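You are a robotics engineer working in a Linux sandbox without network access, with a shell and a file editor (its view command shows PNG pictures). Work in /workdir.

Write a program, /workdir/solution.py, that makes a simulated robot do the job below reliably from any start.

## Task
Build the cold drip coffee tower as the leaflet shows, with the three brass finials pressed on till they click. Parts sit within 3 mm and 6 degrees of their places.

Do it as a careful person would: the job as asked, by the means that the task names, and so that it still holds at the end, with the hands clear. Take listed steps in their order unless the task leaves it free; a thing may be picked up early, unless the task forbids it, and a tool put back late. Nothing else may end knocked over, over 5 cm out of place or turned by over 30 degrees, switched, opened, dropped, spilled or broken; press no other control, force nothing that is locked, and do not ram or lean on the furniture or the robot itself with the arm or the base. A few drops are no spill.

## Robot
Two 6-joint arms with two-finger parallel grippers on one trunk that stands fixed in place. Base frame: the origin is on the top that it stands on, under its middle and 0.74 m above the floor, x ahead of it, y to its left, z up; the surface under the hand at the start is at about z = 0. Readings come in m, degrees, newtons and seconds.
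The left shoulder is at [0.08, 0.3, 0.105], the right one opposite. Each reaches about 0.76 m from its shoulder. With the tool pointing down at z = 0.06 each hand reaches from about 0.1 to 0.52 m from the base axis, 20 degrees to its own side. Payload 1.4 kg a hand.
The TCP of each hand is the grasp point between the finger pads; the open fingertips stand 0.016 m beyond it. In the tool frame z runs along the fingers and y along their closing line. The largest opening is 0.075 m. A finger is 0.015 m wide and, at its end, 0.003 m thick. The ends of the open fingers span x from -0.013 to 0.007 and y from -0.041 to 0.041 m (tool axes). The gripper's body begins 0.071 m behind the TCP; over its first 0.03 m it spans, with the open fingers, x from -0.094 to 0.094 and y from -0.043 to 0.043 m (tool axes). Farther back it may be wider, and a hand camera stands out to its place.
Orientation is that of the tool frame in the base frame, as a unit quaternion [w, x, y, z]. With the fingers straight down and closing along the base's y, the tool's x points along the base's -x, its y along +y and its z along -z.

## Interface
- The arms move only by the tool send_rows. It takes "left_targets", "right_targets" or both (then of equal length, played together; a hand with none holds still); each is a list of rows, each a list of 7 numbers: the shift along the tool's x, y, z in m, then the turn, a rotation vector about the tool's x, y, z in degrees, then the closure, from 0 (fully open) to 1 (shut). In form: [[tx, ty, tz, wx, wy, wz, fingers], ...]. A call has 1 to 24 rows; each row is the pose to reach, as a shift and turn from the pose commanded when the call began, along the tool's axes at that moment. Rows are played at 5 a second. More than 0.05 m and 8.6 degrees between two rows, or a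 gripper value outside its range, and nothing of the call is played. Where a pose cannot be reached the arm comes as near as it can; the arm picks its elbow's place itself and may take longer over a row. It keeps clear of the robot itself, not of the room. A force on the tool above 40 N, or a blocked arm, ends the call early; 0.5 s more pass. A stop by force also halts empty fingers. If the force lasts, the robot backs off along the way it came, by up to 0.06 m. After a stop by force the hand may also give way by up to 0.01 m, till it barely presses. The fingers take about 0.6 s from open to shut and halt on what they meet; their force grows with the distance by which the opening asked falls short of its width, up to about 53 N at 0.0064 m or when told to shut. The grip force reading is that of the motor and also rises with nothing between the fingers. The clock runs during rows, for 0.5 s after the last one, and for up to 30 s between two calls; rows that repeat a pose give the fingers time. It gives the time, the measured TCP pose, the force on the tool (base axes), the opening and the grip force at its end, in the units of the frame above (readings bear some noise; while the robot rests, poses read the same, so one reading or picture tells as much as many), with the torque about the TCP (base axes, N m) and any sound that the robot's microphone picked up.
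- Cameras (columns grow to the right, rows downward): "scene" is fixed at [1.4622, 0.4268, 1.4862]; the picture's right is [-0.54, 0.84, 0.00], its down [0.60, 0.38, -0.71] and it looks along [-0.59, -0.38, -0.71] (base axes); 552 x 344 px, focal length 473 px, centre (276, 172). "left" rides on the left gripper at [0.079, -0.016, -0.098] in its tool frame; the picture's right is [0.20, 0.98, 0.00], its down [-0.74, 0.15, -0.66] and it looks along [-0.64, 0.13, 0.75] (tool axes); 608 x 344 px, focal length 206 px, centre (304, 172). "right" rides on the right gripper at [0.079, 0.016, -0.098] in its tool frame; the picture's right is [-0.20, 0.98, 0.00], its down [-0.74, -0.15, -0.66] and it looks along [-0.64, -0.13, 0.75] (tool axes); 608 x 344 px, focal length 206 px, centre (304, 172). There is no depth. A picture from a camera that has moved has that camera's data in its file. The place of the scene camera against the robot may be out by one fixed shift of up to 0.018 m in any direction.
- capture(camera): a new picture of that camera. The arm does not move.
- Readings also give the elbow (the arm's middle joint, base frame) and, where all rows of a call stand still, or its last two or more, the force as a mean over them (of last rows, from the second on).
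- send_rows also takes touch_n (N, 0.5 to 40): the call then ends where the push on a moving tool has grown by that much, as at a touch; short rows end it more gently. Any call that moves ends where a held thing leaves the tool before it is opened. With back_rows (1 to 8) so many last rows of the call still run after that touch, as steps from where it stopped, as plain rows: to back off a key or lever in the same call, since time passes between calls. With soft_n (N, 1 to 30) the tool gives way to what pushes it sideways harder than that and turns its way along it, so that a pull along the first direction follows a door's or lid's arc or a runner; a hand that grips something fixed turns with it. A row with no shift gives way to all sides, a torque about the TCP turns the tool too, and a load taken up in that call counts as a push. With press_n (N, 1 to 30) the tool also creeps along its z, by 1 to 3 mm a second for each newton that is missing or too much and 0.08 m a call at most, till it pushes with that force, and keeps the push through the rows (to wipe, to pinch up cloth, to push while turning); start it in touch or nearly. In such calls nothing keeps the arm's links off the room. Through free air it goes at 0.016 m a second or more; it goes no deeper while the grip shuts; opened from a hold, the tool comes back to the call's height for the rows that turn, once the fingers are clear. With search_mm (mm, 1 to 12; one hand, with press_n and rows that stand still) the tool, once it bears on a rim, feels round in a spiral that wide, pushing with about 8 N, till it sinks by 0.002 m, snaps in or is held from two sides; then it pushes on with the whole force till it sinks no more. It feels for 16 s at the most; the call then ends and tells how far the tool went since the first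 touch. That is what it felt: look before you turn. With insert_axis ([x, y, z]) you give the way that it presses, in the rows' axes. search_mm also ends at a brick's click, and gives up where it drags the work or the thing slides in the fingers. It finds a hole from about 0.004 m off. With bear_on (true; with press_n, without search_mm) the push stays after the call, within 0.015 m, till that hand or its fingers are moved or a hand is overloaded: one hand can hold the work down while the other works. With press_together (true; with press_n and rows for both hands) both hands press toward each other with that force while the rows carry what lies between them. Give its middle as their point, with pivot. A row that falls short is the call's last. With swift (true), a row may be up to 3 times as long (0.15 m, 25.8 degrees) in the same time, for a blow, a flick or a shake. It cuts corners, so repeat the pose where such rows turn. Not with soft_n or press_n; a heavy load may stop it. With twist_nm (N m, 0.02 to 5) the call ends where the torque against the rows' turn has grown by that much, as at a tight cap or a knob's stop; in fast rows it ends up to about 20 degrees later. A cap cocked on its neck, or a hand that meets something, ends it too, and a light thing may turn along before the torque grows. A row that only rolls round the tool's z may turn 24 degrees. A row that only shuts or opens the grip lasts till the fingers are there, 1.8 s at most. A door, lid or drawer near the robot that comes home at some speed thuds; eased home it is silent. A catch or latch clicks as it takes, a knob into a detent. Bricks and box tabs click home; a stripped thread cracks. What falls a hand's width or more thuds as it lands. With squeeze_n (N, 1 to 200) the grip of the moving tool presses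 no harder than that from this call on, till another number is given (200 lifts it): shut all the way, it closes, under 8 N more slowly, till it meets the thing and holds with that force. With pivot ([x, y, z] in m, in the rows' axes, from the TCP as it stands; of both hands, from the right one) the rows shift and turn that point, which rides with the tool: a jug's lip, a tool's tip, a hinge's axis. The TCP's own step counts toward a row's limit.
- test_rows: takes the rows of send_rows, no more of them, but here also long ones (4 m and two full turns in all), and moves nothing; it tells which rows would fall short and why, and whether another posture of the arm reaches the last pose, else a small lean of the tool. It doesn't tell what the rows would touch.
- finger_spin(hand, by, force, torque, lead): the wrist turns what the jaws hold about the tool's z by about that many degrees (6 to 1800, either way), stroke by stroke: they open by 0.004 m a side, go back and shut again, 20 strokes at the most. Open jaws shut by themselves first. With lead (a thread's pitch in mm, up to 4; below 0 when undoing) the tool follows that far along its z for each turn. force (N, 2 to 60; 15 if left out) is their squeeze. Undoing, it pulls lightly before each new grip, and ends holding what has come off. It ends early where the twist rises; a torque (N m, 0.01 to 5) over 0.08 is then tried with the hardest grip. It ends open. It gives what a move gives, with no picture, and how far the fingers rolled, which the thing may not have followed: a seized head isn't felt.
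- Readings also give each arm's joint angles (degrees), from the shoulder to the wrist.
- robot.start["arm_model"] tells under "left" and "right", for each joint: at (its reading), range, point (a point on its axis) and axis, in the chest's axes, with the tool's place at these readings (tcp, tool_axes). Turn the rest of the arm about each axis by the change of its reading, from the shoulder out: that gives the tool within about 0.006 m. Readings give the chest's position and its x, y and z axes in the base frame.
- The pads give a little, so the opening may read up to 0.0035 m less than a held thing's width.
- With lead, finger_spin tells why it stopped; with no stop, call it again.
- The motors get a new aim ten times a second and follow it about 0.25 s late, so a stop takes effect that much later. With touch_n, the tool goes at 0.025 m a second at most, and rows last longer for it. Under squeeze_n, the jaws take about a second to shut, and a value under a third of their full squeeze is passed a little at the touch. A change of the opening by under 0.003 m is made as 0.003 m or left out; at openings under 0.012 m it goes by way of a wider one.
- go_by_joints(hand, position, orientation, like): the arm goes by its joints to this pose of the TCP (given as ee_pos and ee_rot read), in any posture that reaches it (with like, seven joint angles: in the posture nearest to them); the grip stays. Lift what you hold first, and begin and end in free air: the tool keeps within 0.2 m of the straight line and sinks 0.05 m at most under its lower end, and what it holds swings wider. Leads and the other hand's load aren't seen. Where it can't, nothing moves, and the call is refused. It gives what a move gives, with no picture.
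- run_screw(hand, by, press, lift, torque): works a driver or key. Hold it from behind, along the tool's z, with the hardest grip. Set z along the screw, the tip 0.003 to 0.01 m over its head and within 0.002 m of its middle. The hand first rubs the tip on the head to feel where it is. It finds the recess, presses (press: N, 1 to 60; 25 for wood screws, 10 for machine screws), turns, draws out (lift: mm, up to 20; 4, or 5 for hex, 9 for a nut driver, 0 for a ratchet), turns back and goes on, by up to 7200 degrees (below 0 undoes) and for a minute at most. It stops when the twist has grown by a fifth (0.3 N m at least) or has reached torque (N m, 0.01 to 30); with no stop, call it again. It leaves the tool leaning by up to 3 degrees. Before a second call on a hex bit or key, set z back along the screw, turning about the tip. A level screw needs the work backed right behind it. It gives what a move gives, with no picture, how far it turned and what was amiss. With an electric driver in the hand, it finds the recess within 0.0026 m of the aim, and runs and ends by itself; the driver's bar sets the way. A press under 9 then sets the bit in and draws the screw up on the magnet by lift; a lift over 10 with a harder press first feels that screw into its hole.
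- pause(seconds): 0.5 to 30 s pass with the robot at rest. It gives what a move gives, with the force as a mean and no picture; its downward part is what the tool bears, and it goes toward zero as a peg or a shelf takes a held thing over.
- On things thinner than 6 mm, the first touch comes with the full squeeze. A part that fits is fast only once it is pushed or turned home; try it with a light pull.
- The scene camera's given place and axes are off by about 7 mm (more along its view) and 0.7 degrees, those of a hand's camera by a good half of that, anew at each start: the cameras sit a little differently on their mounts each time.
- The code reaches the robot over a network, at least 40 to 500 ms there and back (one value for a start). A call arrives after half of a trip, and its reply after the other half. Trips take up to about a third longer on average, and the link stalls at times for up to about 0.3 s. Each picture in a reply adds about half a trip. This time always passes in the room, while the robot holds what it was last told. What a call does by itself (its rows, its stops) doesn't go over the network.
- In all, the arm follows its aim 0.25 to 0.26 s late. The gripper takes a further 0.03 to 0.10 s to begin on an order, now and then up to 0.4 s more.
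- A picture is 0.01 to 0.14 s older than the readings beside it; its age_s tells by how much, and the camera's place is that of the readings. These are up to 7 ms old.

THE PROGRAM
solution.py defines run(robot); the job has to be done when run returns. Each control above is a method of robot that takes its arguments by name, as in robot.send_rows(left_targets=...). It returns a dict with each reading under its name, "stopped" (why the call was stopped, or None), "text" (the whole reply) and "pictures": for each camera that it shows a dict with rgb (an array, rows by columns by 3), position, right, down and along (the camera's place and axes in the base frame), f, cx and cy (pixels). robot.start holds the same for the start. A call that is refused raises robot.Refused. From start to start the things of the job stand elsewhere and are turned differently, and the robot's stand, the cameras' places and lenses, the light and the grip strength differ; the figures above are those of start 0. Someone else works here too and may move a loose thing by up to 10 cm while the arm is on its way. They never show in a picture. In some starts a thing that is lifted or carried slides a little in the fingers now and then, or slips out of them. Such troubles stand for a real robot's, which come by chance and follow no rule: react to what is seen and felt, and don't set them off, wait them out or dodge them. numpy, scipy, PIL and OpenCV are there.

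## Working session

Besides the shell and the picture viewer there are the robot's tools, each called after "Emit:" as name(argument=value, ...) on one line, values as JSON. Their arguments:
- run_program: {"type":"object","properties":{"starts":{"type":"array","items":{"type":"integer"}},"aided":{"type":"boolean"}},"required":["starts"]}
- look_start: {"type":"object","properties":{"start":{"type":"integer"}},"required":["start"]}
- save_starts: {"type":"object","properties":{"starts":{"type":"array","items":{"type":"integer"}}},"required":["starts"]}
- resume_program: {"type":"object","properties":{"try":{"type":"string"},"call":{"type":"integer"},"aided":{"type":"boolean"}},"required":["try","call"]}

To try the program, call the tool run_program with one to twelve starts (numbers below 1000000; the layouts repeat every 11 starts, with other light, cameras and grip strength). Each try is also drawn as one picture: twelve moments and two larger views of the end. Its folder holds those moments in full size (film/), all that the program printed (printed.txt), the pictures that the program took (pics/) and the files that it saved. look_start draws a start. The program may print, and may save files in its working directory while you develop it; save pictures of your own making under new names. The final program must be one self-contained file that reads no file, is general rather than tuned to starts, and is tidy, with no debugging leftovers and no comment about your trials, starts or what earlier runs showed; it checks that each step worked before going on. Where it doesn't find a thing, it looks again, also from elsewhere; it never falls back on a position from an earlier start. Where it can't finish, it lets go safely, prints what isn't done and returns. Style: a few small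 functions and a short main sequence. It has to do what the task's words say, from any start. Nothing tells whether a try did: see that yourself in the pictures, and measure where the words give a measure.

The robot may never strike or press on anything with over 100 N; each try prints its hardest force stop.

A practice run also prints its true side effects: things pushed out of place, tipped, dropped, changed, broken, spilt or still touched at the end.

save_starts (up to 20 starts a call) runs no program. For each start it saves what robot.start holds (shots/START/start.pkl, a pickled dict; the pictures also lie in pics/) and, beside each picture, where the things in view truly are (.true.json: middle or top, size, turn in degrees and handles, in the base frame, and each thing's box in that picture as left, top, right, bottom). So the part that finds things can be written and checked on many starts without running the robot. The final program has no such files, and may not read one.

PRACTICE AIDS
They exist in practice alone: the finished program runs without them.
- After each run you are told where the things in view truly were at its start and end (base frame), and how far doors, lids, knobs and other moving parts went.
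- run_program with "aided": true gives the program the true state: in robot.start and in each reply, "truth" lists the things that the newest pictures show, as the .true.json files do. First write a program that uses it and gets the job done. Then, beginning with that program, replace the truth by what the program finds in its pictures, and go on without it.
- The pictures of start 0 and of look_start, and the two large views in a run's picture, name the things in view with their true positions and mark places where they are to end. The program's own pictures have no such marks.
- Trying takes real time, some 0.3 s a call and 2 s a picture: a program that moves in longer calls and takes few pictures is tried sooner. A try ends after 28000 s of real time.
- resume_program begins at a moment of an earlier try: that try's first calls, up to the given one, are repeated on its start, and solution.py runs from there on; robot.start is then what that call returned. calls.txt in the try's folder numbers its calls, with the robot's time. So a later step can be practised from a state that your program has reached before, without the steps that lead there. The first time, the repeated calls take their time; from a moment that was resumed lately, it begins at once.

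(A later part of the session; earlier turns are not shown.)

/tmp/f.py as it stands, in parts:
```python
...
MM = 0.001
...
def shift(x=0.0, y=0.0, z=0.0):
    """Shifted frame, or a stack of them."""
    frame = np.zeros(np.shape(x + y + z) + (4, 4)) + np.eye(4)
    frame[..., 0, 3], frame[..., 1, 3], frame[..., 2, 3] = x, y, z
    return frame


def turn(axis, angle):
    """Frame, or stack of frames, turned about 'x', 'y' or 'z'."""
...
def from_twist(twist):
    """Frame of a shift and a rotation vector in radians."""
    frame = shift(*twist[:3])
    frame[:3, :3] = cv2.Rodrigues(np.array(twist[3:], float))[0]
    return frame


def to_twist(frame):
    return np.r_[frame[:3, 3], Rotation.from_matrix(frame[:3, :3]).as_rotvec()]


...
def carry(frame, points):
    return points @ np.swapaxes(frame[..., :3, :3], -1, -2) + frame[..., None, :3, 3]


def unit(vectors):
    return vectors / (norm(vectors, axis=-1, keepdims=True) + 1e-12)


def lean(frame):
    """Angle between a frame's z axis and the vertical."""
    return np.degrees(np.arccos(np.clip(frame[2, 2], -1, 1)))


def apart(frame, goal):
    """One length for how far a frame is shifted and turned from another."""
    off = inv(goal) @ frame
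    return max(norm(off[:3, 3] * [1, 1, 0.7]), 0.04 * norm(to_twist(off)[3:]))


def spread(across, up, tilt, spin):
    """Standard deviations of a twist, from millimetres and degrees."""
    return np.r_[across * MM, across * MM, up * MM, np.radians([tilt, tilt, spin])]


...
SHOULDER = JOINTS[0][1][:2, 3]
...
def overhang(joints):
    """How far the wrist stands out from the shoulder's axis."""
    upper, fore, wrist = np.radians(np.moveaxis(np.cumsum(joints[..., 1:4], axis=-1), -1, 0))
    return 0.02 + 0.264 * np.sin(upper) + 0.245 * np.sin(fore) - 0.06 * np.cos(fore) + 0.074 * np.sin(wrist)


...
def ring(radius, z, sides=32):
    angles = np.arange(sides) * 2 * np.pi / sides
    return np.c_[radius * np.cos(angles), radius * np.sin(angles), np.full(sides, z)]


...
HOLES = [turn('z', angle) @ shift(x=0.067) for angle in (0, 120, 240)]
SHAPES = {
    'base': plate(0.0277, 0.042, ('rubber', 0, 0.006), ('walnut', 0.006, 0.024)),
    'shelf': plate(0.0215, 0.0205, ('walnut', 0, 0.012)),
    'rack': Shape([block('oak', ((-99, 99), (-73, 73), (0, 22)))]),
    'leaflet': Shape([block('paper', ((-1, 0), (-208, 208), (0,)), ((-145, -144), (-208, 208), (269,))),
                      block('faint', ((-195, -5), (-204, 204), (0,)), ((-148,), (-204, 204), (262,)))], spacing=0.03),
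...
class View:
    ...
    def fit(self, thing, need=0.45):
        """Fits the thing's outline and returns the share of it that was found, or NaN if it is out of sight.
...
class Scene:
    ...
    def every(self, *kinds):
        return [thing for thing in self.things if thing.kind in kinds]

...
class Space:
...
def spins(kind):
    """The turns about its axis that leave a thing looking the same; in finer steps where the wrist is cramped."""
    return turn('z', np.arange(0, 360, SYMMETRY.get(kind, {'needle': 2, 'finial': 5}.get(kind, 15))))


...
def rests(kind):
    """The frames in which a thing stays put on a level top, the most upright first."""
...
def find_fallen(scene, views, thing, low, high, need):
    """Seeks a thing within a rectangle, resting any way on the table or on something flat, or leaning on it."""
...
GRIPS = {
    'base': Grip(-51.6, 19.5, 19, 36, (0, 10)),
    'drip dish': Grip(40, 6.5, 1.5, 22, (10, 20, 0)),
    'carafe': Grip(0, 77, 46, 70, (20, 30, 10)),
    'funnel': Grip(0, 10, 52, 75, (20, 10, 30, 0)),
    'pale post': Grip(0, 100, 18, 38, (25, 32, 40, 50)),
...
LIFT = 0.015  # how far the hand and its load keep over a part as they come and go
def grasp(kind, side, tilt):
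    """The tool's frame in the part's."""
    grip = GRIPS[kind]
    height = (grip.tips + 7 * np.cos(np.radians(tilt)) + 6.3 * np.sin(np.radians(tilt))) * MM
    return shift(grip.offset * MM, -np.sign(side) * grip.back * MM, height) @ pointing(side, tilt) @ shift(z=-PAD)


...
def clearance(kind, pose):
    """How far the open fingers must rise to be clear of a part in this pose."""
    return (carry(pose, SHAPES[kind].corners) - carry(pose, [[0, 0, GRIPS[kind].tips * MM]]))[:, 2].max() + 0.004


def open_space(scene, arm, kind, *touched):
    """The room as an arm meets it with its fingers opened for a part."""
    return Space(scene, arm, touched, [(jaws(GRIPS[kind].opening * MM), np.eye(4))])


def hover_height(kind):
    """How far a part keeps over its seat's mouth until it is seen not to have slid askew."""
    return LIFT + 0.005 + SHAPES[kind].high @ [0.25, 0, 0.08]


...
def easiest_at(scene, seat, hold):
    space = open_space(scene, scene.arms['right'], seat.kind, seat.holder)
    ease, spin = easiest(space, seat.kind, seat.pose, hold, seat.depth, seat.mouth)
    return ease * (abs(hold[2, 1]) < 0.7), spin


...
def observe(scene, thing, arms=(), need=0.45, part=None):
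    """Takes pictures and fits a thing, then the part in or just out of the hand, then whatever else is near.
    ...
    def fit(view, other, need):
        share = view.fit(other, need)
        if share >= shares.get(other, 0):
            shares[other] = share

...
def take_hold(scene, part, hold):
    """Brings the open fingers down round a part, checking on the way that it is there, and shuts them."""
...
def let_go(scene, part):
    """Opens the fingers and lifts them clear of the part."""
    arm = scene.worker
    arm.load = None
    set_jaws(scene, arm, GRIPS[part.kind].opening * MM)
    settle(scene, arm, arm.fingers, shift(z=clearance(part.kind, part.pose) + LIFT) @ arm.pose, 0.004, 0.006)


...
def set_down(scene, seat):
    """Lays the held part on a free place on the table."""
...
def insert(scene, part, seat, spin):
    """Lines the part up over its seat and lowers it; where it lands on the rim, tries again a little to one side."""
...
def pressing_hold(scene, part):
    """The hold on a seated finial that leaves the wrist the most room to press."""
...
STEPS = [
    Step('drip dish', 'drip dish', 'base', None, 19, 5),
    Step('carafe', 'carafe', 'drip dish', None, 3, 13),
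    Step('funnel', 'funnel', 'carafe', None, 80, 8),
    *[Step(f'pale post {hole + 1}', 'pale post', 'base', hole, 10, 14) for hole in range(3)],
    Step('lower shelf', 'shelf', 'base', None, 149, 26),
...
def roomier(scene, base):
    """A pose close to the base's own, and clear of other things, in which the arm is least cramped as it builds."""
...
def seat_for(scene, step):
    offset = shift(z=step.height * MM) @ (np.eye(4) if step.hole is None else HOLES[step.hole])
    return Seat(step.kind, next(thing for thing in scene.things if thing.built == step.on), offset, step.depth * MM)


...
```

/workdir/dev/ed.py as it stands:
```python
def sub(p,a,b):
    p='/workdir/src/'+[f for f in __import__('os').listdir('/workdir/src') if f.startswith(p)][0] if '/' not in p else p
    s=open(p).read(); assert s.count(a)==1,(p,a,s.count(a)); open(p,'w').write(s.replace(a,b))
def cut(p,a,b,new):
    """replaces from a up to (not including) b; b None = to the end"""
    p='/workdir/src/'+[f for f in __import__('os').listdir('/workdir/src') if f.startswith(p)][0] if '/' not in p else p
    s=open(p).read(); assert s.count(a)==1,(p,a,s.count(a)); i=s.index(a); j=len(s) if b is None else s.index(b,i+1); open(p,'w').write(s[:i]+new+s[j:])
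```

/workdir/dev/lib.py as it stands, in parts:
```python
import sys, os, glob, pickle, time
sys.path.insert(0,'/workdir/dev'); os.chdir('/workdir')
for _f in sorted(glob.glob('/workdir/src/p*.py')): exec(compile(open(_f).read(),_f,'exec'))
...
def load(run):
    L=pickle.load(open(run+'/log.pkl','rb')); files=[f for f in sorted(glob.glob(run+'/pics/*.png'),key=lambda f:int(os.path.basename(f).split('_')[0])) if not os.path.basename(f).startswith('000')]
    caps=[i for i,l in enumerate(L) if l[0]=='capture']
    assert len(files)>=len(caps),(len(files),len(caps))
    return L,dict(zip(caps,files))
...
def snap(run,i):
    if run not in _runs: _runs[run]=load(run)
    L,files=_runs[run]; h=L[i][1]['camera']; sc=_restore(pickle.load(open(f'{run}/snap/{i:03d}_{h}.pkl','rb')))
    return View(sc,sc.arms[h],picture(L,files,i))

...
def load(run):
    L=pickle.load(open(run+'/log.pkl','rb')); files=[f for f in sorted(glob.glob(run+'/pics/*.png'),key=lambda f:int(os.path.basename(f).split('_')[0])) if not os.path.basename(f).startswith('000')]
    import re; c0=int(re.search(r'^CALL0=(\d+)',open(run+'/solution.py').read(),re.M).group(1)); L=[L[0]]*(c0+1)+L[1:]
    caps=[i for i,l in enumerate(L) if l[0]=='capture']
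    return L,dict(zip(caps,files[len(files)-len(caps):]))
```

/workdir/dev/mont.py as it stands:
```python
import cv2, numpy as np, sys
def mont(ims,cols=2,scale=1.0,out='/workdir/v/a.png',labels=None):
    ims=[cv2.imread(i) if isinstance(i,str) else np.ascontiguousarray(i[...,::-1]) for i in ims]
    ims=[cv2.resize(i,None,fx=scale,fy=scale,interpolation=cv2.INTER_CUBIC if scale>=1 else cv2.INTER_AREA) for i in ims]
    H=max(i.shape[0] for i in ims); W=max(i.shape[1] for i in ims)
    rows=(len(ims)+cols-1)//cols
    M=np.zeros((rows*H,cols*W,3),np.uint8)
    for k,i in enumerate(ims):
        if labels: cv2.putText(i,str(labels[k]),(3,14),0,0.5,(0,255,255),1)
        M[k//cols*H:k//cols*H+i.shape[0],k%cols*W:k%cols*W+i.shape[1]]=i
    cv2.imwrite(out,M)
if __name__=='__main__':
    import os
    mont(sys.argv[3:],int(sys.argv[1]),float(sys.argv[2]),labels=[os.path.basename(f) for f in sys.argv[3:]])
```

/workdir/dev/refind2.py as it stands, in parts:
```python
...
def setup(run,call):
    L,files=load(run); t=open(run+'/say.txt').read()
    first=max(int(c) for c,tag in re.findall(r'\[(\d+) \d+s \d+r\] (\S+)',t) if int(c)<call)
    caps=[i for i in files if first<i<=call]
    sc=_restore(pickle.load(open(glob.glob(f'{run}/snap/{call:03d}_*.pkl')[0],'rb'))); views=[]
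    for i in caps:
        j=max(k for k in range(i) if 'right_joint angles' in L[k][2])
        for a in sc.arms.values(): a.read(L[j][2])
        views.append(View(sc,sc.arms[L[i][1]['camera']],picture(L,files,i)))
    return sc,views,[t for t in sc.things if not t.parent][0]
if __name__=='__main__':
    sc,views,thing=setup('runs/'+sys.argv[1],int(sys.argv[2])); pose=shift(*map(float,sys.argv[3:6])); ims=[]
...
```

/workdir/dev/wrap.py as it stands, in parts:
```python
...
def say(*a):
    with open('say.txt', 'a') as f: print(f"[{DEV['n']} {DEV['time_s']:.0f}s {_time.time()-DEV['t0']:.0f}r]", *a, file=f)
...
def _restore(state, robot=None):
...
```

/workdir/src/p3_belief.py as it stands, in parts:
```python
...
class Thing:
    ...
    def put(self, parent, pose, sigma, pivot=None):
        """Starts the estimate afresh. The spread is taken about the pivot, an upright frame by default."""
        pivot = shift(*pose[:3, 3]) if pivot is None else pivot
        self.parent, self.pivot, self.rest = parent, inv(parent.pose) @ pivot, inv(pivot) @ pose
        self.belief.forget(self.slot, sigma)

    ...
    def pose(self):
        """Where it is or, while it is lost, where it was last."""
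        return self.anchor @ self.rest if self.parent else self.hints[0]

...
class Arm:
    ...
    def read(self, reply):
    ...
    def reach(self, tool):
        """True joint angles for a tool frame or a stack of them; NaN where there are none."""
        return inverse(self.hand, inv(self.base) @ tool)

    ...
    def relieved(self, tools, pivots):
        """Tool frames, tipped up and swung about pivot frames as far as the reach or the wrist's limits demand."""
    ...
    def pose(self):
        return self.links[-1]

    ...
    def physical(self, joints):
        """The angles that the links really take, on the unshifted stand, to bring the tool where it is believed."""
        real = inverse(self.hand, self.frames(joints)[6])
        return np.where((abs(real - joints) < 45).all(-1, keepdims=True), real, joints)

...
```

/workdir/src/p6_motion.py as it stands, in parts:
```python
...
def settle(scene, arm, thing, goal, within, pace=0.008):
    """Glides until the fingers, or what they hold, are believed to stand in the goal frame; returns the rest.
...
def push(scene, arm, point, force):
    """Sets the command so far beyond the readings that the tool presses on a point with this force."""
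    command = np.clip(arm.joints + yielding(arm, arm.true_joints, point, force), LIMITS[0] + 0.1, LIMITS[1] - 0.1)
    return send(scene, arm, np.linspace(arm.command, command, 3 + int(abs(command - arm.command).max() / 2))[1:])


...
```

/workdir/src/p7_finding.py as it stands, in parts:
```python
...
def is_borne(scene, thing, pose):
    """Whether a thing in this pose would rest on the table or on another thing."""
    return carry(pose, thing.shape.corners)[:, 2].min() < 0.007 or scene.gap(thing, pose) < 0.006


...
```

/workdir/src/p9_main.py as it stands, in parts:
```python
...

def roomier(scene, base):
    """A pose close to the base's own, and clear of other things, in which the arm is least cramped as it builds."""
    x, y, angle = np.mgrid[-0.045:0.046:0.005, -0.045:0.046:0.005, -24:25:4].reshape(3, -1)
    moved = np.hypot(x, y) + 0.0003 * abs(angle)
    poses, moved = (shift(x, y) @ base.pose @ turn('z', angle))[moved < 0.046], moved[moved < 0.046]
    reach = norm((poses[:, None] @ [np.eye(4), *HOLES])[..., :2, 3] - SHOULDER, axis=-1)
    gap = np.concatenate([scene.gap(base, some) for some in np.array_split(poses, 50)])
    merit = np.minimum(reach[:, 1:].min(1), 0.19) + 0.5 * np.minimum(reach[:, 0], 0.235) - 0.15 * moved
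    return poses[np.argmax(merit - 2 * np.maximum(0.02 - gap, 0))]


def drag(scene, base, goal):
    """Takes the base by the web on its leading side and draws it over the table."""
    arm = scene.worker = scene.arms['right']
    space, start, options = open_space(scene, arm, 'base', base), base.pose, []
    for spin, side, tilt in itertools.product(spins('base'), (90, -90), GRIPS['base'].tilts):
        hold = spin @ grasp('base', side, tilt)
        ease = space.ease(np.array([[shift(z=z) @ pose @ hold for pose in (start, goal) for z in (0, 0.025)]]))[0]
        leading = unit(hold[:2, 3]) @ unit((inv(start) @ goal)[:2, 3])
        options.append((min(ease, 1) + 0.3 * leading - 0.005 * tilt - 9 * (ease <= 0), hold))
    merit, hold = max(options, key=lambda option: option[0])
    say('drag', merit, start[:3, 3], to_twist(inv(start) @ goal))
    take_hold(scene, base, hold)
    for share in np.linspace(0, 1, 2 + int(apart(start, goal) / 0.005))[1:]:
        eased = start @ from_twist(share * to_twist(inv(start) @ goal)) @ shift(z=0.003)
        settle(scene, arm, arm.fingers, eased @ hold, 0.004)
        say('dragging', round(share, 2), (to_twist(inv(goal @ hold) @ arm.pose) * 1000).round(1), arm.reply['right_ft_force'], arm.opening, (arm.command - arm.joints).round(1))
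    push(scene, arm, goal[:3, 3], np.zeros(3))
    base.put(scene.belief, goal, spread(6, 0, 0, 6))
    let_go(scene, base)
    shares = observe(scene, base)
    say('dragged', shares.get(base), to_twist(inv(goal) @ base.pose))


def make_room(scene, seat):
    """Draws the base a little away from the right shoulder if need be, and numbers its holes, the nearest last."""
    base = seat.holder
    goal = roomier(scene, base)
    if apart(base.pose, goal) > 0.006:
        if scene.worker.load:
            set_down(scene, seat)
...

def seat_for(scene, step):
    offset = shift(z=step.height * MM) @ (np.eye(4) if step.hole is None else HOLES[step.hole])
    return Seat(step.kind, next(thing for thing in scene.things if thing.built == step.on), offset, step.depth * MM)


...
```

```bash
cd /workdir; for r in runs/0[3-7]*_start*; do s=${r##*start}; if [ $((s % 11)) = 1 ] && [ -f $r/say.txt ]; then echo $r; grep -E "drag |dragged|choose finial|pressing|TROUBLE" $r/say.txt | cut -c1-170; fi; done | tail -80; cat runs/069_start144/calls.txt | wc -l
```

```text
[982 1860s 186r] TROUBLE needle the needle is not in its place 
[1026 2025s 293r] TROUBLE needle there is no way to hold the needle 
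[1072 2160s 379r] TROUBLE needle the needle is not to be found 
[1094 2256s 421r] TROUBLE needle there is no way to hold the needle 
[1142 2409s 510r] TROUBLE needle there is no way to hold the needle 
[1164 2486s 548r] TROUBLE needle there is no way to hold the needle 
runs/055_start100
runs/056_start100
[928 1718s 56r] TROUBLE needle the lid is not where it was 
[937 1777s 112r] TROUBLE needle stopped in row 24 (right hand): the arm was blocked; the commanded pose is now the measured one 
[947 1836s 169r] TROUBLE needle the part has slipped out of the fingers 
[1015 2038s 320r] TROUBLE needle a lid is gone from the tower 
[1074 2213s 431r] TROUBLE needle the part has slipped out of the fingers 
runs/057_start100
runs/058_start100
[906 1670s 25r] TROUBLE needle the needle has slid in the fingers 
[919 1704s 45r] TROUBLE needle again 
[932 1740s 70r] TROUBLE needle again 
[946 1777s 98r] TROUBLE needle again 
[959 1807s 122r] TROUBLE needle again 
runs/059_start100
[910 1676s 40r] TROUBLE needle again 
[922 1707s 65r] TROUBLE needle again 
[935 1736s 89r] TROUBLE needle again 
[948 1766s 115r] TROUBLE needle again 
runs/060_start111
[29 114s 214r] drag 1.2531301363071783 [ 0.2362 -0.2724  0.    ] [ 0.0338 -0.0176  0.      0.      0.     -0.4189]
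[73 174s 252r] dragged 0.9126637554585153 [-0.0043  0.0012  0.      0.      0.      0.0694]
[518 907s 863r] choose finial [55.      1.0478  0.9354] [ 0.2555 -0.7095  0.022 ] 0
[546 954s 902r] pressing [55.     24.0124  0.7481]
[565 987s 927r] choose finial [55.      1.0452  0.9471] [ 0.2032 -0.7228  0.0214] 0
[592 1031s 963r] pressing [50.     31.0327  0.7316]
[611 1063s 991r] choose finial [48.      0.8289  0.4483] [ 0.1543 -0.7301  0.0212] 0
[651 1123s 1040r] pressing [55.     17.1554  0.1961]
[673 1162s 1076r] TROUBLE globe stopped in row 17 (right hand): the arm was blocked; the commanded pose is now the measured one 
[691 1189s 1095r] TROUBLE globe the shelf is not where it was 
[697 1207s 1110r] TROUBLE globe the shelf is not where it was 
[704 1226s 1125r] TROUBLE globe the shelf is not where it was 
[712 1245s 1140r] TROUBLE globe the shelf is not where it was 
[719 1262s 1154r] TROUBLE globe the shelf is not where it was 
[726 1280s 1171r] TROUBLE globe the shelf is not where it was 
[734 1300s 1184r] TROUBLE globe the shelf is not where it was 
runs/060_start122
[26 98s 214r] drag 1.2532346036762756 [ 0.2402 -0.2727  0.    ] [ 0.0338 -0.0176  0.      0.      0.     -0.4189]
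[71 166s 252r] dragged 0.8888888888888888 [-0.0035  0.0001  0.      0.      0.      0.0547]
[536 1014s 928r] choose finial [55.      1.0469  0.9685] [ 0.261  -0.7117  0.0214] 0
[566 1065s 965r] pressing [55.     24.9673  0.8272]
[584 1099s 995r] choose finial [55.      1.0458  0.9212] [ 0.2112 -0.7202  0.0213] 0
[616 1152s 1037r] pressing [50.     31.1855  0.7701]
[635 1187s 1066r] choose finial [48.      0.8217  0.4767] [ 0.1601 -0.7278  0.0215] 0
[665 1242s 1106r] pressing [55.     17.1792  0.24  ]
runs/060_start133
[23 83s 197r] drag 1.2534409777005626 [ 0.2389 -0.2788  0.    ] [ 0.0337 -0.0177  0.      0.      0.     -0.4189]
[69 149s 242r] dragged 0.9107142857142857 [-0.0017  0.0021  0.      0.      0.      0.0506]
[500 934s 893r] choose finial [55.      1.0478  0.9166] [ 0.2599 -0.7163  0.0211] 1
[527 979s 927r] pressing [55.     25.162   0.8494]
[544 1012s 959r] choose finial [55.      1.0477  0.872 ] [ 0.2095 -0.7233  0.0211] 0
[590 1083s 1021r] pressing [50.     31.054   0.7962]
[608 1116s 1052r] choose finial [48.      0.738   0.4792] [ 0.1592 -0.732   0.021 ] 0
[634 1166s 1092r] pressing [55.     17.0832  0.1477]
[655 1205s 1123r] TROUBLE globe the globe is not where it was 
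[768 1406s 1262r] TROUBLE needle stopped in row 9 (right hand): the arm was blocked; the commanded pose is now the measured one 
runs/062_start111
runs/063_start111
runs/064_start111
runs/065_start111
runs/066_start111
runs/067_start111
runs/068_start111
runs/070_start144
[25 86s 52r] drag 1.254824746908633 [ 0.2383 -0.2777  0.    ] [ 0.0336 -0.018   0.      0.      0.     -0.4189]
[61 131s 70r] dragged 0.723404255319149 [-0.0055  0.0007  0.      0.      0.      0.0506]
[126 224s 118r] TROUBLE funnel the funnel is not where it was 
[143 263s 137r] TROUBLE funnel the funnel is not where it was 
[161 306s 157r] TROUBLE funnel the funnel is not where it was 
[178 344s 175r] TROUBLE funnel the funnel is not where it was 
[194 382s 194r] TROUBLE funnel the funnel is not where it was 
[212 425s 214r] TROUBLE funnel the funnel is not where it was 
[236 480s 237r] TROUBLE funnel the fingers have missed the funnel 
[258 527s 259r] TROUBLE funnel the arm fell short 
790
```

```bash
cd /workdir; cat > /tmp/o2.py <<'E'
import sys; sys.path.insert(0,'/workdir/dev')
from lib import *
from lib import _restore
for run in ('060_start133','060_start122','060_start111'):
  f=glob.glob(f'runs/{run}/snap/step16_*.pkl')[0]
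  for d in (-0.009,-0.006,-0.003,0,0.003,0.006,0.009):
    sc=_restore(pickle.load(open(f,'rb'))); arm=sc.worker
    base,=sc.every('base'); seat=seat_for(sc,STEPS[16])
    u=unit(seat.pose[:2,3]-SHOULDER)
    base.pivot=shift(*(d*u))@base.pivot
    out=[]
    for tilt in (55,52,48,45,42):
        hold=grasp('finial',90,tilt); e,spin=easiest_at(sc,seat,hold)
        hs=np.array([0,seat.depth+0.004,max(seat.depth+hover_height('finial'),clearance('finial',seat.pose)+LIFT)])
        up=shift(z=hs)@seat.pose@spin@hold; t=arm.relieved(up,up); j=arm.reach(t)
        out.append(f'{tilt}:{e:.2f} oh{1000*overhang(j).min():.0f}/{1000*overhang(arm.physical(j)).min():.0f}')
    part=sc.every('finial')[0]
    part=[p for p in sc.every('finial') if not p.built][0]; part.put(seat.holder,seat.pose,spread(1,1,1,1))
    info=[]
    globals()['say']=lambda *a: info.append(a)
    import lib; lib.say=lambda *a: info.append(a)
    try: pressing_hold(sc,part)
    except Trouble as t: info.append(t)
    print(run,d,round(norm(seat.pose[:2,3]-SHOULDER),3),round(norm(base.pose[:2,3]-SHOULDER),3),out,info)
E
OMP_NUM_THREADS=1 python3 /tmp/o2.py; for r in 060_start133 060_start122 060_start111; do python3 - <<E
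import pickle,sys
sys.path.insert(0,'/workdir/dev')
L=pickle.load(open('/workdir/runs/$r/log.pkl','rb'))
print(L[0][2].keys())
E
done
```

```text
060_start133 -0.009 0.16 0.203 ['55:-0.02 oh19/19', '52:0.07 oh26/52', '48:0.24 oh33/59', '45:0.26 oh35/58', '42:0.29 oh36/61'] [('pressing', array([50.    , 13.7553,  0.1923]))]
060_start133 -0.006 0.163 0.206 ['55:-0.02 oh19/53', '52:0.23 oh33/53', '48:0.31 oh37/63', '45:0.34 oh39/63', '42:0.37 oh40/65'] [('pressing', array([50.    , 14.2799,  0.2472]))]
060_start133 -0.003 0.166 0.209 ['55:-0.03 oh25/59', '52:0.27 oh35/56', '48:0.40 oh42/64', '45:0.42 oh44/67', '42:0.44 oh45/69'] [('pressing', array([50.    , 14.803 ,  0.3021]))]
060_start133 0 0.169 0.212 ['55:0.20 oh32/52', '52:0.32 oh38/59', '48:0.48 oh47/69', '45:0.50 oh48/71', '42:0.51 oh49/73'] [('pressing', array([55.    , 18.333 ,  0.1325]))]
060_start133 0.003 0.172 0.215 ['55:0.30 oh37/52', '52:0.40 oh43/60', '48:0.53 oh50/73', '45:0.58 oh52/76', '42:0.58 oh52/77'] [('pressing', array([55.    , 18.8602,  0.1874]))]
060_start133 0.006 0.175 0.218 ['55:0.40 oh43/59', '52:0.50 oh48/66', '48:0.58 oh53/76', '45:0.66 oh57/80', '42:0.65 oh56/81'] [('pressing', array([55.    , 19.4306,  0.237 ]))]
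060_start133 0.009 0.178 0.221 ['55:0.44 oh45/62', '52:0.54 oh51/69', '48:0.65 oh57/76', '45:0.73 oh61/84', '42:0.72 oh60/84'] [('pressing', array([55.    , 19.9727,  0.29  ]))]
060_start122 -0.009 0.164 0.208 ['55:-0.03 oh18/53', '52:0.13 oh28/52', '48:0.28 oh35/65', '45:0.27 oh35/65', '42:0.30 oh37/64'] [('pressing', array([50.    , 13.8479,  0.1933]))]
060_start122 -0.006 0.167 0.211 ['55:0.03 oh25/61', '52:0.22 oh32/57', '48:0.34 oh39/68', '45:0.35 oh40/67', '42:0.38 oh41/69'] [('pressing', array([50.    , 14.3878,  0.2483]))]
060_start122 -0.003 0.17 0.214 ['55:0.16 oh29/65', '52:0.26 oh35/60', '48:0.41 oh43/69', '45:0.43 oh44/71', '42:0.45 oh45/73'] [('pressing', array([50.    , 14.9849,  0.2997]))]
060_start122 0 0.173 0.216 ['55:0.21 oh32/68', '52:0.31 oh37/63', '48:0.48 oh47/73', '45:0.51 oh49/75', '42:0.53 oh50/77'] [('pressing', array([55.    , 18.5601,  0.1268]))]
060_start122 0.003 0.176 0.219 ['55:0.32 oh38/58', '52:0.41 oh44/65', '48:0.53 oh49/76', '45:0.59 oh53/80', '42:0.61 oh54/81'] [('pressing', array([55.    , 19.1265,  0.1798]))]
060_start122 0.006 0.179 0.222 ['55:0.39 oh42/62', '52:0.49 oh48/70', '48:0.58 oh53/76', '45:0.67 oh57/84', '42:0.68 oh58/85'] [('pressing', array([55.    , 19.6691,  0.2331]))]
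060_start122 0.009 0.182 0.225 ['55:0.46 oh46/82', '52:0.53 oh50/72', '48:0.66 oh58/81', '45:0.74 oh61/88', '42:0.75 oh62/89'] [('pressing', array([55.    , 20.1955,  0.2868]))]
060_start111 -0.009 0.157 0.201 ['55:-0.05 oh17/45', '52:-0.01 oh25/42', '48:0.22 oh32/54', '45:0.23 oh33/53', '42:0.26 oh34/55'] [('pressing', array([50.    , 13.12  ,  0.1674]))]
060_start111 -0.006 0.16 0.204 ['55:-0.00 oh20/43', '52:0.19 oh31/48', '48:0.30 oh36/59', '45:0.31 oh37/57', '42:0.33 oh39/59'] [('pressing', array([50.    , 13.7512,  0.219 ]))]
060_start111 -0.003 0.163 0.207 ['55:0.13 oh27/44', '52:0.23 oh33/51', '48:0.36 oh40/59', '45:0.39 oh42/62', '42:0.41 oh43/63'] [('pressing', array([50.    , 14.3483,  0.2723]))]
060_start111 0 0.166 0.21 ['55:0.18 oh30/59', '52:0.28 oh36/54', '48:0.45 oh45/64', '45:0.47 oh46/66', '42:0.49 oh47/68'] [('pressing', array([55.    , 17.7183,  0.0789]))]
060_start111 0.003 0.169 0.213 ['55:0.26 oh35/48', '52:0.37 oh41/55', '48:0.50 oh48/68', '45:0.55 oh51/70', '42:0.56 oh51/72'] [('pressing', array([55.    , 18.5657,  0.1527]))]
060_start111 0.006 0.172 0.216 ['55:0.36 oh41/54', '52:0.46 oh46/61', '48:0.55 oh51/71', '45:0.63 oh55/75', '42:0.63 oh55/76'] [('pressing', array([55.    , 19.1102,  0.2062]))]
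060_start111 0.009 0.175 0.219 ['55:0.41 oh43/57', '52:0.51 oh49/64', '48:0.62 oh55/72', '45:0.70 oh59/79', '42:0.70 oh59/80'] [('pressing', array([55.    , 19.6376,  0.2599]))]
dict_keys(['stopped', 'text', 'time_s', 'left_ee_pos', 'left_ee_rot', 'left_ft_force', 'left_ft_torque', 'left_opening', 'left_grip_force', 'left_joint angles', 'left_elbow', 'right_ee_pos', 'right_ee_rot', 'right_ft_force', 'right_ft_torque', 'right_opening', 'right_grip_force', 'right_joint angles', 'right_elbow', 'chest position', 'chest axes', 'pictures', 'arm_model'])
dict_keys(['stopped', 'text', 'time_s', 'left_ee_pos', 'left_ee_rot', 'left_ft_force', 'left_ft_torque', 'left_opening', 'left_grip_force', 'left_joint angles', 'left_elbow', 'right_ee_pos', 'right_ee_rot', 'right_ft_force', 'right_ft_torque', 'right_opening', 'right_grip_force', 'right_joint angles', 'right_elbow', 'chest position', 'chest axes', 'pictures', 'arm_model'])
dict_keys(['stopped', 'text', 'time_s', 'left_ee_pos', 'left_ee_rot', 'left_ft_force', 'left_ft_torque', 'left_opening', 'left_grip_force', 'left_joint angles', 'left_elbow', 'right_ee_pos', 'right_ee_rot', 'right_ft_force', 'right_ft_torque', 'right_opening', 'right_grip_force', 'right_joint angles', 'right_elbow', 'chest position', 'chest axes', 'pictures', 'arm_model'])
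```

```bash
cd /workdir; grep -h -B3 "slipped out" runs/0[3-7]*/say.txt | grep -E "TROUBLE|STOPPED" | cut -c1-200 | tail -40; echo; grep -n -i -E "left the|slip|thud|leav" runs/069_start118/calls.txt | head; sed -n 1,5p runs/069_start118/calls.txt; grep -A14 -E "finial 2 the part" runs/070_start118/say.txt | cut -c1-250
```

```text
[697 1212s 727r] STOPPED stopped in row 10 (right hand): the held thing left the tool; the commanded pose is now the measured one
[697 1212s 727r] TROUBLE needle the part has slipped out of the fingers 
[282 521s 297r] STOPPED stopped in row 5 (right hand): the held thing left the tool; the commanded pose is now the measured one
[282 521s 297r] TROUBLE coffee cylinder the part has slipped out of the fingers 
[577 1184s 655r] STOPPED stopped in row 3 (right hand): the held thing left the tool; the commanded pose is now the measured one
[577 1184s 655r] TROUBLE upper shelf the part has slipped out of the fingers 
[697 1211s 10r] STOPPED stopped in row 9 (right hand): the held thing left the tool; the commanded pose is now the measured one
[697 1211s 10r] TROUBLE needle the part has slipped out of the fingers 
[708 1074s 990r] STOPPED stopped in row 7 (right hand): the held thing left the tool; the commanded pose is now the measured one
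[708 1074s 990r] TROUBLE lid the part has slipped out of the fingers 
[567 879s 620r] STOPPED stopped in row 6 (right hand): the held thing left the tool; the commanded pose is now the measured one
[567 879s 620r] TROUBLE finial 2 the part has slipped out of the fingers 
[509 926s 739r] STOPPED stopped in row 7 (right hand): the held thing left the tool; the commanded pose is now the measured one
[509 926s 739r] TROUBLE upper shelf the part has slipped out of the fingers 
[230 407s 362r] STOPPED stopped in row 5 (right hand): the held thing left the tool; the commanded pose is now the measured one
[230 407s 362r] TROUBLE lower shelf the part has slipped out of the fingers 
[253 445s 387r] STOPPED stopped in row 8 (right hand): the held thing left the tool; the commanded pose is now the measured one
[253 445s 387r] TROUBLE lower shelf the part has slipped out of the fingers 
[287 531s 410r] STOPPED stopped in row 6 (right hand): the held thing left the tool; the commanded pose is now the measured one
[287 531s 410r] TROUBLE coffee cylinder the part has slipped out of the fingers 
[479 903s 494r] STOPPED stopped in row 6 (right hand): the held thing left the tool; the commanded pose is now the measured one
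[479 903s 494r] TROUBLE upper shelf the part has slipped out of the fingers 
[543 1019s 561r] STOPPED stopped in row 8 (right hand): the held thing left the tool; the commanded pose is now the measured one
[543 1019s 561r] TROUBLE finial 1 the part has slipped out of the fingers 
[947 1836s 169r] STOPPED stopped in row 5 (right hand): the held thing left the tool; the commanded pose is now the measured one
[947 1836s 169r] TROUBLE needle the part has slipped out of the fingers 
[1074 2213s 431r] STOPPED stopped in row 7 (right hand): the held thing left the tool; the commanded pose is now the measured one
[1074 2213s 431r] TROUBLE needle the part has slipped out of the fingers 
[302 521s 558r] STOPPED stopped in row 7 (right hand): the held thing left the tool; the commanded pose is now the measured one
[302 521s 558r] TROUBLE lower shelf the part has slipped out of the fingers 
[768 1276s 1144r] STOPPED stopped in row 8 (right hand): the held thing left the tool; the commanded pose is now the measured one
[768 1276s 1144r] TROUBLE globe the part has slipped out of the fingers 
[629 1240s 655r] STOPPED stopped in row 5 (right hand): the held thing left the tool; the commanded pose is now the measured one
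[629 1240s 655r] TROUBLE finial 2 the part has slipped out of the fingers 

1 6.1 s send_rows
2 6.6 s capture
3 12.8 s send_rows
4 16.6 s send_rows
5 17.1 s capture
[629 1240s 655r] TROUBLE finial 2 the part has slipped out of the fingers 
[632 1245s 657r] renewed [0. 0. 0. 0. 0. 0.]
[642 1265s 673r] find fini:0.85@0.457,-0.641,0.000 L0 fini:0.84@0.459,-0.644,0.000 L0 fini:0.77@0.457,-0.641,-0.001 L1* fini:0.76@0.459,-0.644,-0.001 L2* fini:0.48@0.447,-0.629,0.010 L87 fini:0.44@0.447,-0.629,0.010 L84* fini:0.44@0.469,-0.649,0.010 
[643 1274s 676r] choose finial [48.      1.1658  0.9422] [ 0.4571 -0.6415  0.    ] 0
[646 1282s 679r] pick [1. 1.] [ 2.8 -1.3 41.3 -0.8  6.6 -9. ]
[648 1284s 680r] pick [1. 1.] [-1.   0.1 18.5 -1.5  1.5 -1.7]
[650 1288s 681r] closed 0.0203 [ 0.4  0.9  0.5  3.1 -6.5  0.6]
[652 1290s 683r] lifted 0.0217 0.24 [0. 0. 0. 0. 0. 0.]
[656 1302s 691r] hover [0.88 0.28 0.85 0.87] [ 0.4 -0.3 23.1] 3.2 sd [0.6 2.1 0.8] lag [ 0.1 -0.5  0.4 -0.5 -0.   0.1]
[660 1308s 695r] near [0.83 0.88 0.9  0.89] [ 0.7  0.8 12.6] 5.4 sd [0.2 0.3 0.1] lag [-0.3  0.3 -0.8  0.  -0.5 -0.4]
[665 1315s 700r] near [0.86 0.85 0.81 0.89] [-1.  -0.  14.6] 0.4 sd [0.2 0.2 0.1] lag [-0.3  0.2 -0.6 -0.2 -0.2 -0.1]
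[670 1320s 704r] near [0.88 0.91 0.81 0.94] [-1.1 -0.8 14.2] 0.3 sd [0.2 0.2 0.1] lag [-0.  -0.1 -0.3 -0.5 -0.3 -0.2]
[673 1324s 709r] down [0.87 0.97 0.37 0.95] [ 1.9 -2.1  3.4] 1.9 sd [0.2 0.2 0.1] lag [ 0.3  0.5 -0.2  0.9  0.3  0.2]
[677 1330s 713r] after [1.   0.81 0.86 0.96] [ 0.4 -0.3  1.6] 1.0 sd [0.2 0.2 0.2] lag [-0.2  0.   0.   0.  -0.   0.1]
[677 1330s 714r] pressing [50.     29.9771  0.6843]
```

```bash
cd /workdir; cat dev/ed.py; cat > /tmp/e1.py <<'E'
exec(open('/workdir/dev/ed.py').read())
sub('p7','''    """Whether a thing in this pose would rest on the table or on another thing."""
    return carry(pose, thing.shape.corners)[:, 2].min() < 0.007 or scene.gap(thing, pose) < 0.006
''','''    """Whether a thing in this pose would stay put on the table, or else has another thing under it."""
    steady = min(abs(lean(pose) - lean(rest)) for rest in rests(thing.kind)) < 5
    grounded = carry(pose, thing.shape.corners)[:, 2].min() < 0.007
    return steady and grounded or scene.gap(thing, shift(z=-0.005) @ pose) < 0.002
''')
cut('p9','def roomier(','def seat_for(','''def roomier(scene, base):
    """The small move of the base, clear of other things, after which the arm is least cramped as it builds."""
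    length, heading, angle = np.reshape(np.meshgrid([0, 10, 20, 28, 34, 38, 40, 42], range(0, 360, 15), range(-25, 26, 5)), (3, -1))
    moves, middle = turn('z', heading) @ shift(x=length * MM) @ turn('z', angle - heading), ring(base.shape.middle[0], 0, 3)
    moved = norm(carry(moves, middle) - middle, axis=-1).max(1)
    moves, moved = moves[moved < 0.047], moved[moved < 0.047]
    reach = norm((base.pose @ moves[:, None] @ [np.eye(4), *HOLES])[..., :2, 3] - SHOULDER, axis=-1)
    gap = np.concatenate([scene.gap(base, base.pose @ some) for some in np.array_split(moves, 50)])
    merit = np.minimum(reach[:, 1:].min(1), 0.19) + 0.5 * np.minimum(reach[:, 0], 0.235) - 0.15 * moved
    return moves[np.argmax(merit - 2 * np.maximum(0.02 - gap, 0))]


def drag(scene, base, move):
    """Takes the base by the web on its leading side and draws it over the table; returns what is left of the move."""
    arm = scene.worker = scene.arms['right']
    space, options = open_space(scene, arm, 'base', base), []
    for spin, side, tilt in itertools.product(spins('base'), (90, -90), GRIPS['base'].tilts):
        hold = spin @ grasp('base', side, tilt)
        ease = space.ease(np.array([[shift(z=z) @ base.pose @ end @ hold for end in (np.eye(4), move) for z in (0, 0.025)]]))[0]
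        options.append((min(ease, 1) + 0.3 * unit(hold[:2, 3]) @ unit(move[:2, 3]) - 0.005 * tilt - 9 * (ease <= 0), hold))
    merit, hold = max(options, key=lambda option: option[0])
    say('drag', merit, base.pose[:3, 3], to_twist(move))
    take_hold(scene, base, hold)
    start, goal = base.pose, base.pose @ move
    for share in np.linspace(0, 1, 2 + int(apart(start, goal) / 0.005))[1:]:
        eased = start @ from_twist(share * to_twist(move)) @ shift(z=0.003)
        settle(scene, arm, arm.fingers, eased @ hold, 0.004 if share < 1 else 0.002)
        say('dragging', round(share, 2), (to_twist(inv(goal @ hold) @ arm.pose) * 1000).round(1), arm.reply['right_ft_force'], arm.opening, (arm.command - arm.joints).round(1))
    push(scene, arm, goal[:3, 3], np.zeros(3))
    base.put(scene.belief, goal, spread(6, 0, 0, 6))
    let_go(scene, base)
    shares = observe(scene, base)
    say('dragged', shares.get(base), start[:3, 3], base.pose[:3, 3], to_twist(inv(goal) @ base.pose))
    return inv(base.pose) @ goal


def make_room(scene, seat):
    """Draws the base a little away from the right shoulder if need be, and numbers its holes, the nearest last."""
    base, move = seat.holder, roomier(scene, seat.holder)
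    for _ in range(2):
        if apart(move, np.eye(4)) > 0.005:
            if scene.worker.load:
                set_down(scene, seat)
            move = drag(scene, base, move)
    base.rest = base.rest @ min(spins('base'), key=lambda spin: norm((base.pose @ spin @ HOLES[2])[:2, 3] - SHOULDER))
    scene.site = base.pose


''')
E
python3 /tmp/e1.py; grep -n "def seat_for" -B3 src/p9*; cat > /tmp/o3.py <<'E'
import sys; sys.path.insert(0,'/workdir/dev')
from lib import *
from lib import _restore
print(SHAPES['base'].middle)
seen=set()
for f in sorted(glob.glob('runs/0[4-7]*/snap/step00_*.pkl'),reverse=True):
    s=int(f.split('start')[1].split('/')[0])
    if s%11 in seen and s%11!=1: continue
    seen.add(s%11)
    sc=_restore(pickle.load(open(f,'rb'))); base,=sc.every('base'); t=time.time()
    m=roomier(sc,base); p=base.pose@m
    old=[l for l in open(f.split('snap')[0]+'say.txt') if ' drag ' in l]
    r=lambda p: (1000*norm((p@[np.eye(4),*HOLES])[:,:2,3]-SHOULDER,axis=-1)).round()
    print(s,s%11,(to_twist(m)[[0,1]]*1000).round(),np.degrees(to_twist(m)[5]).round(),r(base.pose),r(p),round(sc.gap(base,p),3),round(time.time()-t,1),old[0].split(']')[2] if old else '')
E
OMP_NUM_THREADS=1 python3 /tmp/o3.py
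```

```text
def sub(p,a,b):
    p='/workdir/src/'+[f for f in __import__('os').listdir('/workdir/src') if f.startswith(p)][0] if '/' not in p else p
    s=open(p).read(); assert s.count(a)==1,(p,a,s.count(a)); open(p,'w').write(s.replace(a,b))
def cut(p,a,b,new):
    """replaces from a up to (not including) b; b None = to the end"""
    p='/workdir/src/'+[f for f in __import__('os').listdir('/workdir/src') if f.startswith(p)][0] if '/' not in p else p
    s=open(p).read(); assert s.count(a)==1,(p,a,s.count(a)); i=s.index(a); j=len(s) if b is None else s.index(b,i+1); open(p,'w').write(s[:i]+new+s[j:])
90-    scene.site = base.pose
91-
92-
93:def seat_for(scene, step):
[0.0164 0.     0.012 ]
144 1 [ 30. -30.] -25.0 [180. 232. 117. 207.] [222. 286. 176. 219.] 0.03 1.5  [ 0.0336 -0.018   0.      0.      0.     -0.4189
118 8 [ 39. -10.] -25.0 [205. 249. 138. 241.] [237. 299. 187. 239.] 0.022 1.2  [ 0.0355 -0.0163  0.      0.      0.     -0.3491
133 1 [ 30. -30.] -25.0 [180. 233. 117. 207.] [222. 286. 177. 220.] 0.03 1.1  [ 0.0337 -0.0177  0.      0.      0.     -0.4189
122 1 [ 30. -30.] -25.0 [182. 236. 120. 207.] [224. 289. 180. 220.] 0.03 1.1  [ 0.0338 -0.0176  0.      0.      0.     -0.4189
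111 1 [ 30. -30.] -25.0 [178. 233. 117. 203.] [220. 285. 177. 216.] 0.031 1.1  [ 0.0338 -0.0176  0.      0.      0.     -0.4189
110 0 [ 7. -7.] -15.0 [231. 286. 170. 250.] [240. 303. 190. 243.] 0.046 1.1  [ 0.0026 -0.0042  0.      0.      0.     -0.4189
109 10 [0. 0.] 0.0 [269. 307. 202. 309.] [269. 307. 202. 309.] 0.03 1.1 
108 9 [ 30. -30.] -25.0 [194. 236. 127. 234.] [235. 295. 180. 246.] 0.03 1.1  [ 0.0291 -0.0246  0.      0.      0.     -0.4189
106 7 [ 7. -7.] -20.0 [232. 284. 169. 258.] [242. 305. 192. 245.] 0.043 1.1  [ 0.002  -0.0046  0.      0.      0.     -0.4189
105 6 [0. 0.] 0.0 [264. 306. 197. 301.] [264. 306. 197. 301.] 0.031 1.1 
104 5 [ 11. -41.] 25.0 [193. 231. 126. 236.] [234. 243. 180. 294.] 0.036 1.1  [ 0.0205 -0.0404  0.      0.      0.     -0.    
100 1 [ 30. -30.] -25.0 [183. 235. 119. 210.] [225. 288. 179. 223.] 0.031 1.1  [ 0.0336 -0.0179  0.      0.      0.     -0.4189
92 4 [ 24. -24.] -25.0 [211. 255. 144. 247.] [244. 305. 190. 252.] 0.03 1.1  [ 0.0231 -0.0268  0.      0.      0.     -0.4189
91 3 [ 11. -41.] 25.0 [204. 244. 137. 246.] [245. 256. 189. 304.] 0.036 1.1  [ 0.0191 -0.0411  0.      0.      0.     -0.    
90 2 [0. 0.] -5.0 [255. 300. 189. 289.] [255. 304. 190. 284.] 0.031 1.1 
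89 1 [ 30. -30.] -25.0 [182. 236. 120. 206.] [224. 288. 180. 219.] 0.03 1.1  [ 0.0336 -0.0179  0.      0.      0.     -0.4189
```

```bash
cd /workdir; python3 - <<'E'
import glob,re
for f in sorted(glob.glob('runs/0[2-7]*/say.txt')):
    L=open(f).read().split('\n')
    for i,l in enumerate(L):
        m=re.match(r'\[(\d+) .*?\] find (\S+) (L\d+\*?)(.*)',l)
        if m and '*' in l and (m[3].endswith('*')) and float(m[2].split(':')[1].split('@')[0])>0.42:
            nxt=[x for x in L[i+1:i+6] if 'choose' in x or 'TROUBLE' in x or 'closed' in x]
            print(f.split('/')[1],m[1],m[2],m[3],'|',' '.join(x for x in re.findall(r'\S+ L\d+(?!\d|\*)',m[4])[:1]),'|',' ; '.join(x.split('] ',1)[1][:70] for x in nxt[:2]))
E
```

```text
024_start27 818 base:0.86@0.322,-0.316,0.007 L12* | base:0.75@0.320,-0.318,0.000 L0 | TROUBLE finial 3 the shelf is not where it was ; TROUBLE finial 3 the shelf is not where it was
024_start28 99 funn:0.73@0.245,-0.164,0.004 L16* |  | choose funnel [20.     1.091  1.195] [ 0.2449 -0.1662  0.0053] 16 ; closed 0.0532 [ 0.2 -1.4 -0.8  3.1  0.8 -4. ]
024_start28 124 funn:0.80@0.335,-0.161,-0.001 L18* | funn:0.72@0.346,-0.158,0.024 L180 | choose funnel [30.      0.0273  1.1945] [ 0.3357 -0.1571 -0.0022] 18 ; closed 0.0535 [ 0.7  0.2 -0.4 -6.9 -3.2 -0.7]
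025_start31 581 shel:0.64@0.283,-0.290,0.009 L4* | shel:0.53@0.290,-0.284,0.160 L0 | TROUBLE upper shelf there is no way to hold the shelf  ; TROUBLE upper shelf there is no way to hold the shelf 
028_start37 68 drip:0.79@0.353,-0.153,0.004 L2* | drip:0.78@0.314,-0.230,0.065 L90 | choose drip dish [10.      0.9951  1.1909] [ 0.3623 -0.1542  0.0045] 1 ; closed 0.0026 [-0.6  1.1 -0.1  3.   3.2 -4.5]
029_start45 130 funn:0.81@0.315,-0.145,0.005 L16* | funn:0.68@0.322,-0.146,0.000 L0 | choose funnel [20.      1.1057  1.1973] [ 0.3206 -0.1396  0.0078] 15 ; closed 0.052 [ 0.5  0.  -1.2  0.3 -4.1 -3.3]
031_start52 343 filt:0.45@0.020,-0.459,0.024 L93* | filt:0.41@0.067,-0.538,0.025 L108 | TROUBLE filter the filter is not to be found  ; choose filter [40.      1.1894  1.1995] [0.3173 0.008  0.    ] 0
070_start144 138 funn:0.76@0.150,-0.177,0.006 L10* | funn:0.74@0.143,-0.172,0.000 L0 | choose funnel [20.      1.0653  1.1965] [ 0.1483 -0.1782  0.0076] 19 ; TROUBLE funnel the funnel is not where it was 
070_start144 249 funn:0.77@0.145,-0.217,0.003 L17* | funn:0.70@0.156,-0.221,0.000 L0 | choose funnel [0.     0.5071 1.1038] [ 0.1476 -0.2181  0.005 ] 18 ; TROUBLE funnel the arm fell short 
```

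```bash
cd /workdir; cat > /tmp/o4.py <<'E'
exec(open('/workdir/dev/refind2.py').read().split("if __name__")[0])
run='runs/070_start144'
for call,nxt in ((138,143),(156,161),(174,178),(249,254)):
    sc,views,thing=setup(run,call)
    spot=carry(thing.hints[0],thing.shape.middle[None])[0]*[1,1,0]
    find_fallen(sc,views,thing,spot[:2]-0.2,spot[:2]+0.2,0.6)
    print(thing.known,thing.pose[:3,3],lean(thing.pose))
    pose=thing.pose
    v=snap(run,nxt); f,=v.scene.every('funnel'); f.put(v.scene.belief,pose,spread(3,0,0,0)); print('pick share',v.fit(f),f.pose[:3,3])
E
OMP_NUM_THREADS=1 python3 /tmp/o4.py | cut -c1-250
```

```text
find funn:0.21@0.208,-0.260,0.000 L0 funn:0.20@0.156,-0.187,0.000 L0 funn:0.18@0.153,-0.185,0.000 L0 funn:0.18@0.209,-0.256,0.039 L81* funn:0.17@0.199,-0.247,0.024 L0 funn:0.16@0.197,-0.249,0.019 L12* funn:0.15@0.154,-0.189,0.006 L12* funn:0.15@0.097
False [ 0.2068 -0.098   0.    ] 0.0
pick share 0.0 [ 0.2068 -0.098   0.    ]
find funn:0.15@0.344,0.001,0.026 L90 funn:0.14@0.230,-0.185,0.026 L90 funn:0.12@0.159,-0.330,0.026 L90 funn:0.11@0.123,-0.320,0.026 L90 funn:0.11@0.233,-0.188,0.024 L83* funn:0.10@0.157,-0.350,0.000 L0 funn:0.09@0.132,-0.345,0.000 L0 funn:0.09@0.147,
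False [ 0.1482 -0.1785  0.0075] 18.88200151982286
pick share 0.3157894736842105 [ 0.1482 -0.1785  0.0075]
find funn:0.18@0.209,-0.345,0.050 L90 funn:0.16@0.198,-0.377,0.026 L90 funn:0.14@0.200,-0.362,0.049 L82* funn:0.12@0.193,-0.372,0.035 L101* funn:0.10@0.208,-0.362,0.024 L0 funn:0.10@0.172,-0.208,0.000 L0 funn:0.08@0.197,-0.342,0.026 L90 funn:0.07@0.2
False [ 0.1482 -0.1764  0.0075] 18.88200151982286
pick share 0.31666666666666665 [ 0.1482 -0.1764  0.0075]
find funn:0.18@0.132,-0.213,0.026 L90 funn:0.13@0.177,-0.197,0.026 L90 funn:0.13@0.196,-0.325,0.014 L12* funn:0.13@0.185,-0.192,0.026 L90 funn:0.13@0.240,-0.207,0.051 L90 funn:0.13@0.157,-0.220,0.000 L0 funn:0.12@0.203,-0.307,0.051 L90 funn:0.11@0.13
False [ 0.1484 -0.1783  0.0075] 18.88200151982286
pick share 0.1282051282051282 [ 0.1484 -0.1783  0.0075]
```

```bash
cd /workdir; sed -i "s/        for a in sc.arms.values(): a.read(L\[j\]\[2\])/        sc.reply=L[j][2]; sc.stand_as(sc.reply)/" dev/refind2.py; OMP_NUM_THREADS=1 python3 /tmp/o4.py | cut -c1-250
```

```text
find funn:0.80@0.152,-0.176,0.007 L12* funn:0.76@0.140,-0.176,0.006 L18* funn:0.74@0.142,-0.172,0.006 L16* funn:0.72@0.146,-0.175,0.000 L0 funn:0.72@0.149,-0.177,0.000 L0 funn:0.71@0.145,-0.178,0.000 L0 funn:0.71@0.142,-0.176,0.000 L0 funn:0.70@0.139
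True [ 0.1462 -0.1751  0.    ] 0.0
pick share 1.0 [ 0.1471 -0.1739  0.    ]
find funn:0.92@0.148,-0.178,0.007 L19 funn:0.89@0.148,-0.176,0.007 L17* funn:0.77@0.147,-0.179,0.006 L16* funn:0.75@0.147,-0.175,0.005 L16* funn:0.73@0.143,-0.177,0.000 L0 funn:0.72@0.148,-0.178,0.000 L0 funn:0.70@0.146,-0.171,0.005 L15* funn:0.62@0.
True [ 0.1438 -0.1735  0.    ] 0.0
pick share 0.9827586206896551 [ 0.1454 -0.1756  0.    ]
find funn:0.73@0.148,-0.176,0.007 L19 funn:0.68@0.148,-0.173,0.003 L12* funn:0.64@0.148,-0.176,0.006 L19* funn:0.63@0.151,-0.174,0.000 L0 funn:0.58@0.148,-0.175,0.003 L16* funn:0.58@0.142,-0.175,0.000 L0 funn:0.57@0.145,-0.178,0.003 L16* funn:0.57@0.
True [ 0.1468 -0.1747  0.    ] 0.0
pick share 0.8305084745762712 [ 0.1425 -0.1742  0.    ]
find funn:0.76@0.145,-0.217,0.003 L17* funn:0.72@0.149,-0.218,0.004 L16* funn:0.69@0.152,-0.219,0.004 L16* funn:0.68@0.155,-0.223,0.000 L0 funn:0.67@0.152,-0.221,0.000 L0 funn:0.64@0.148,-0.220,0.000 L0 funn:0.60@0.158,-0.222,0.038 L168* funn:0.59@0.
True [ 0.1484 -0.2175  0.0044] 17.75888918750373
pick share 0.40384615384615385 [ 0.1484 -0.2175  0.0044]
```

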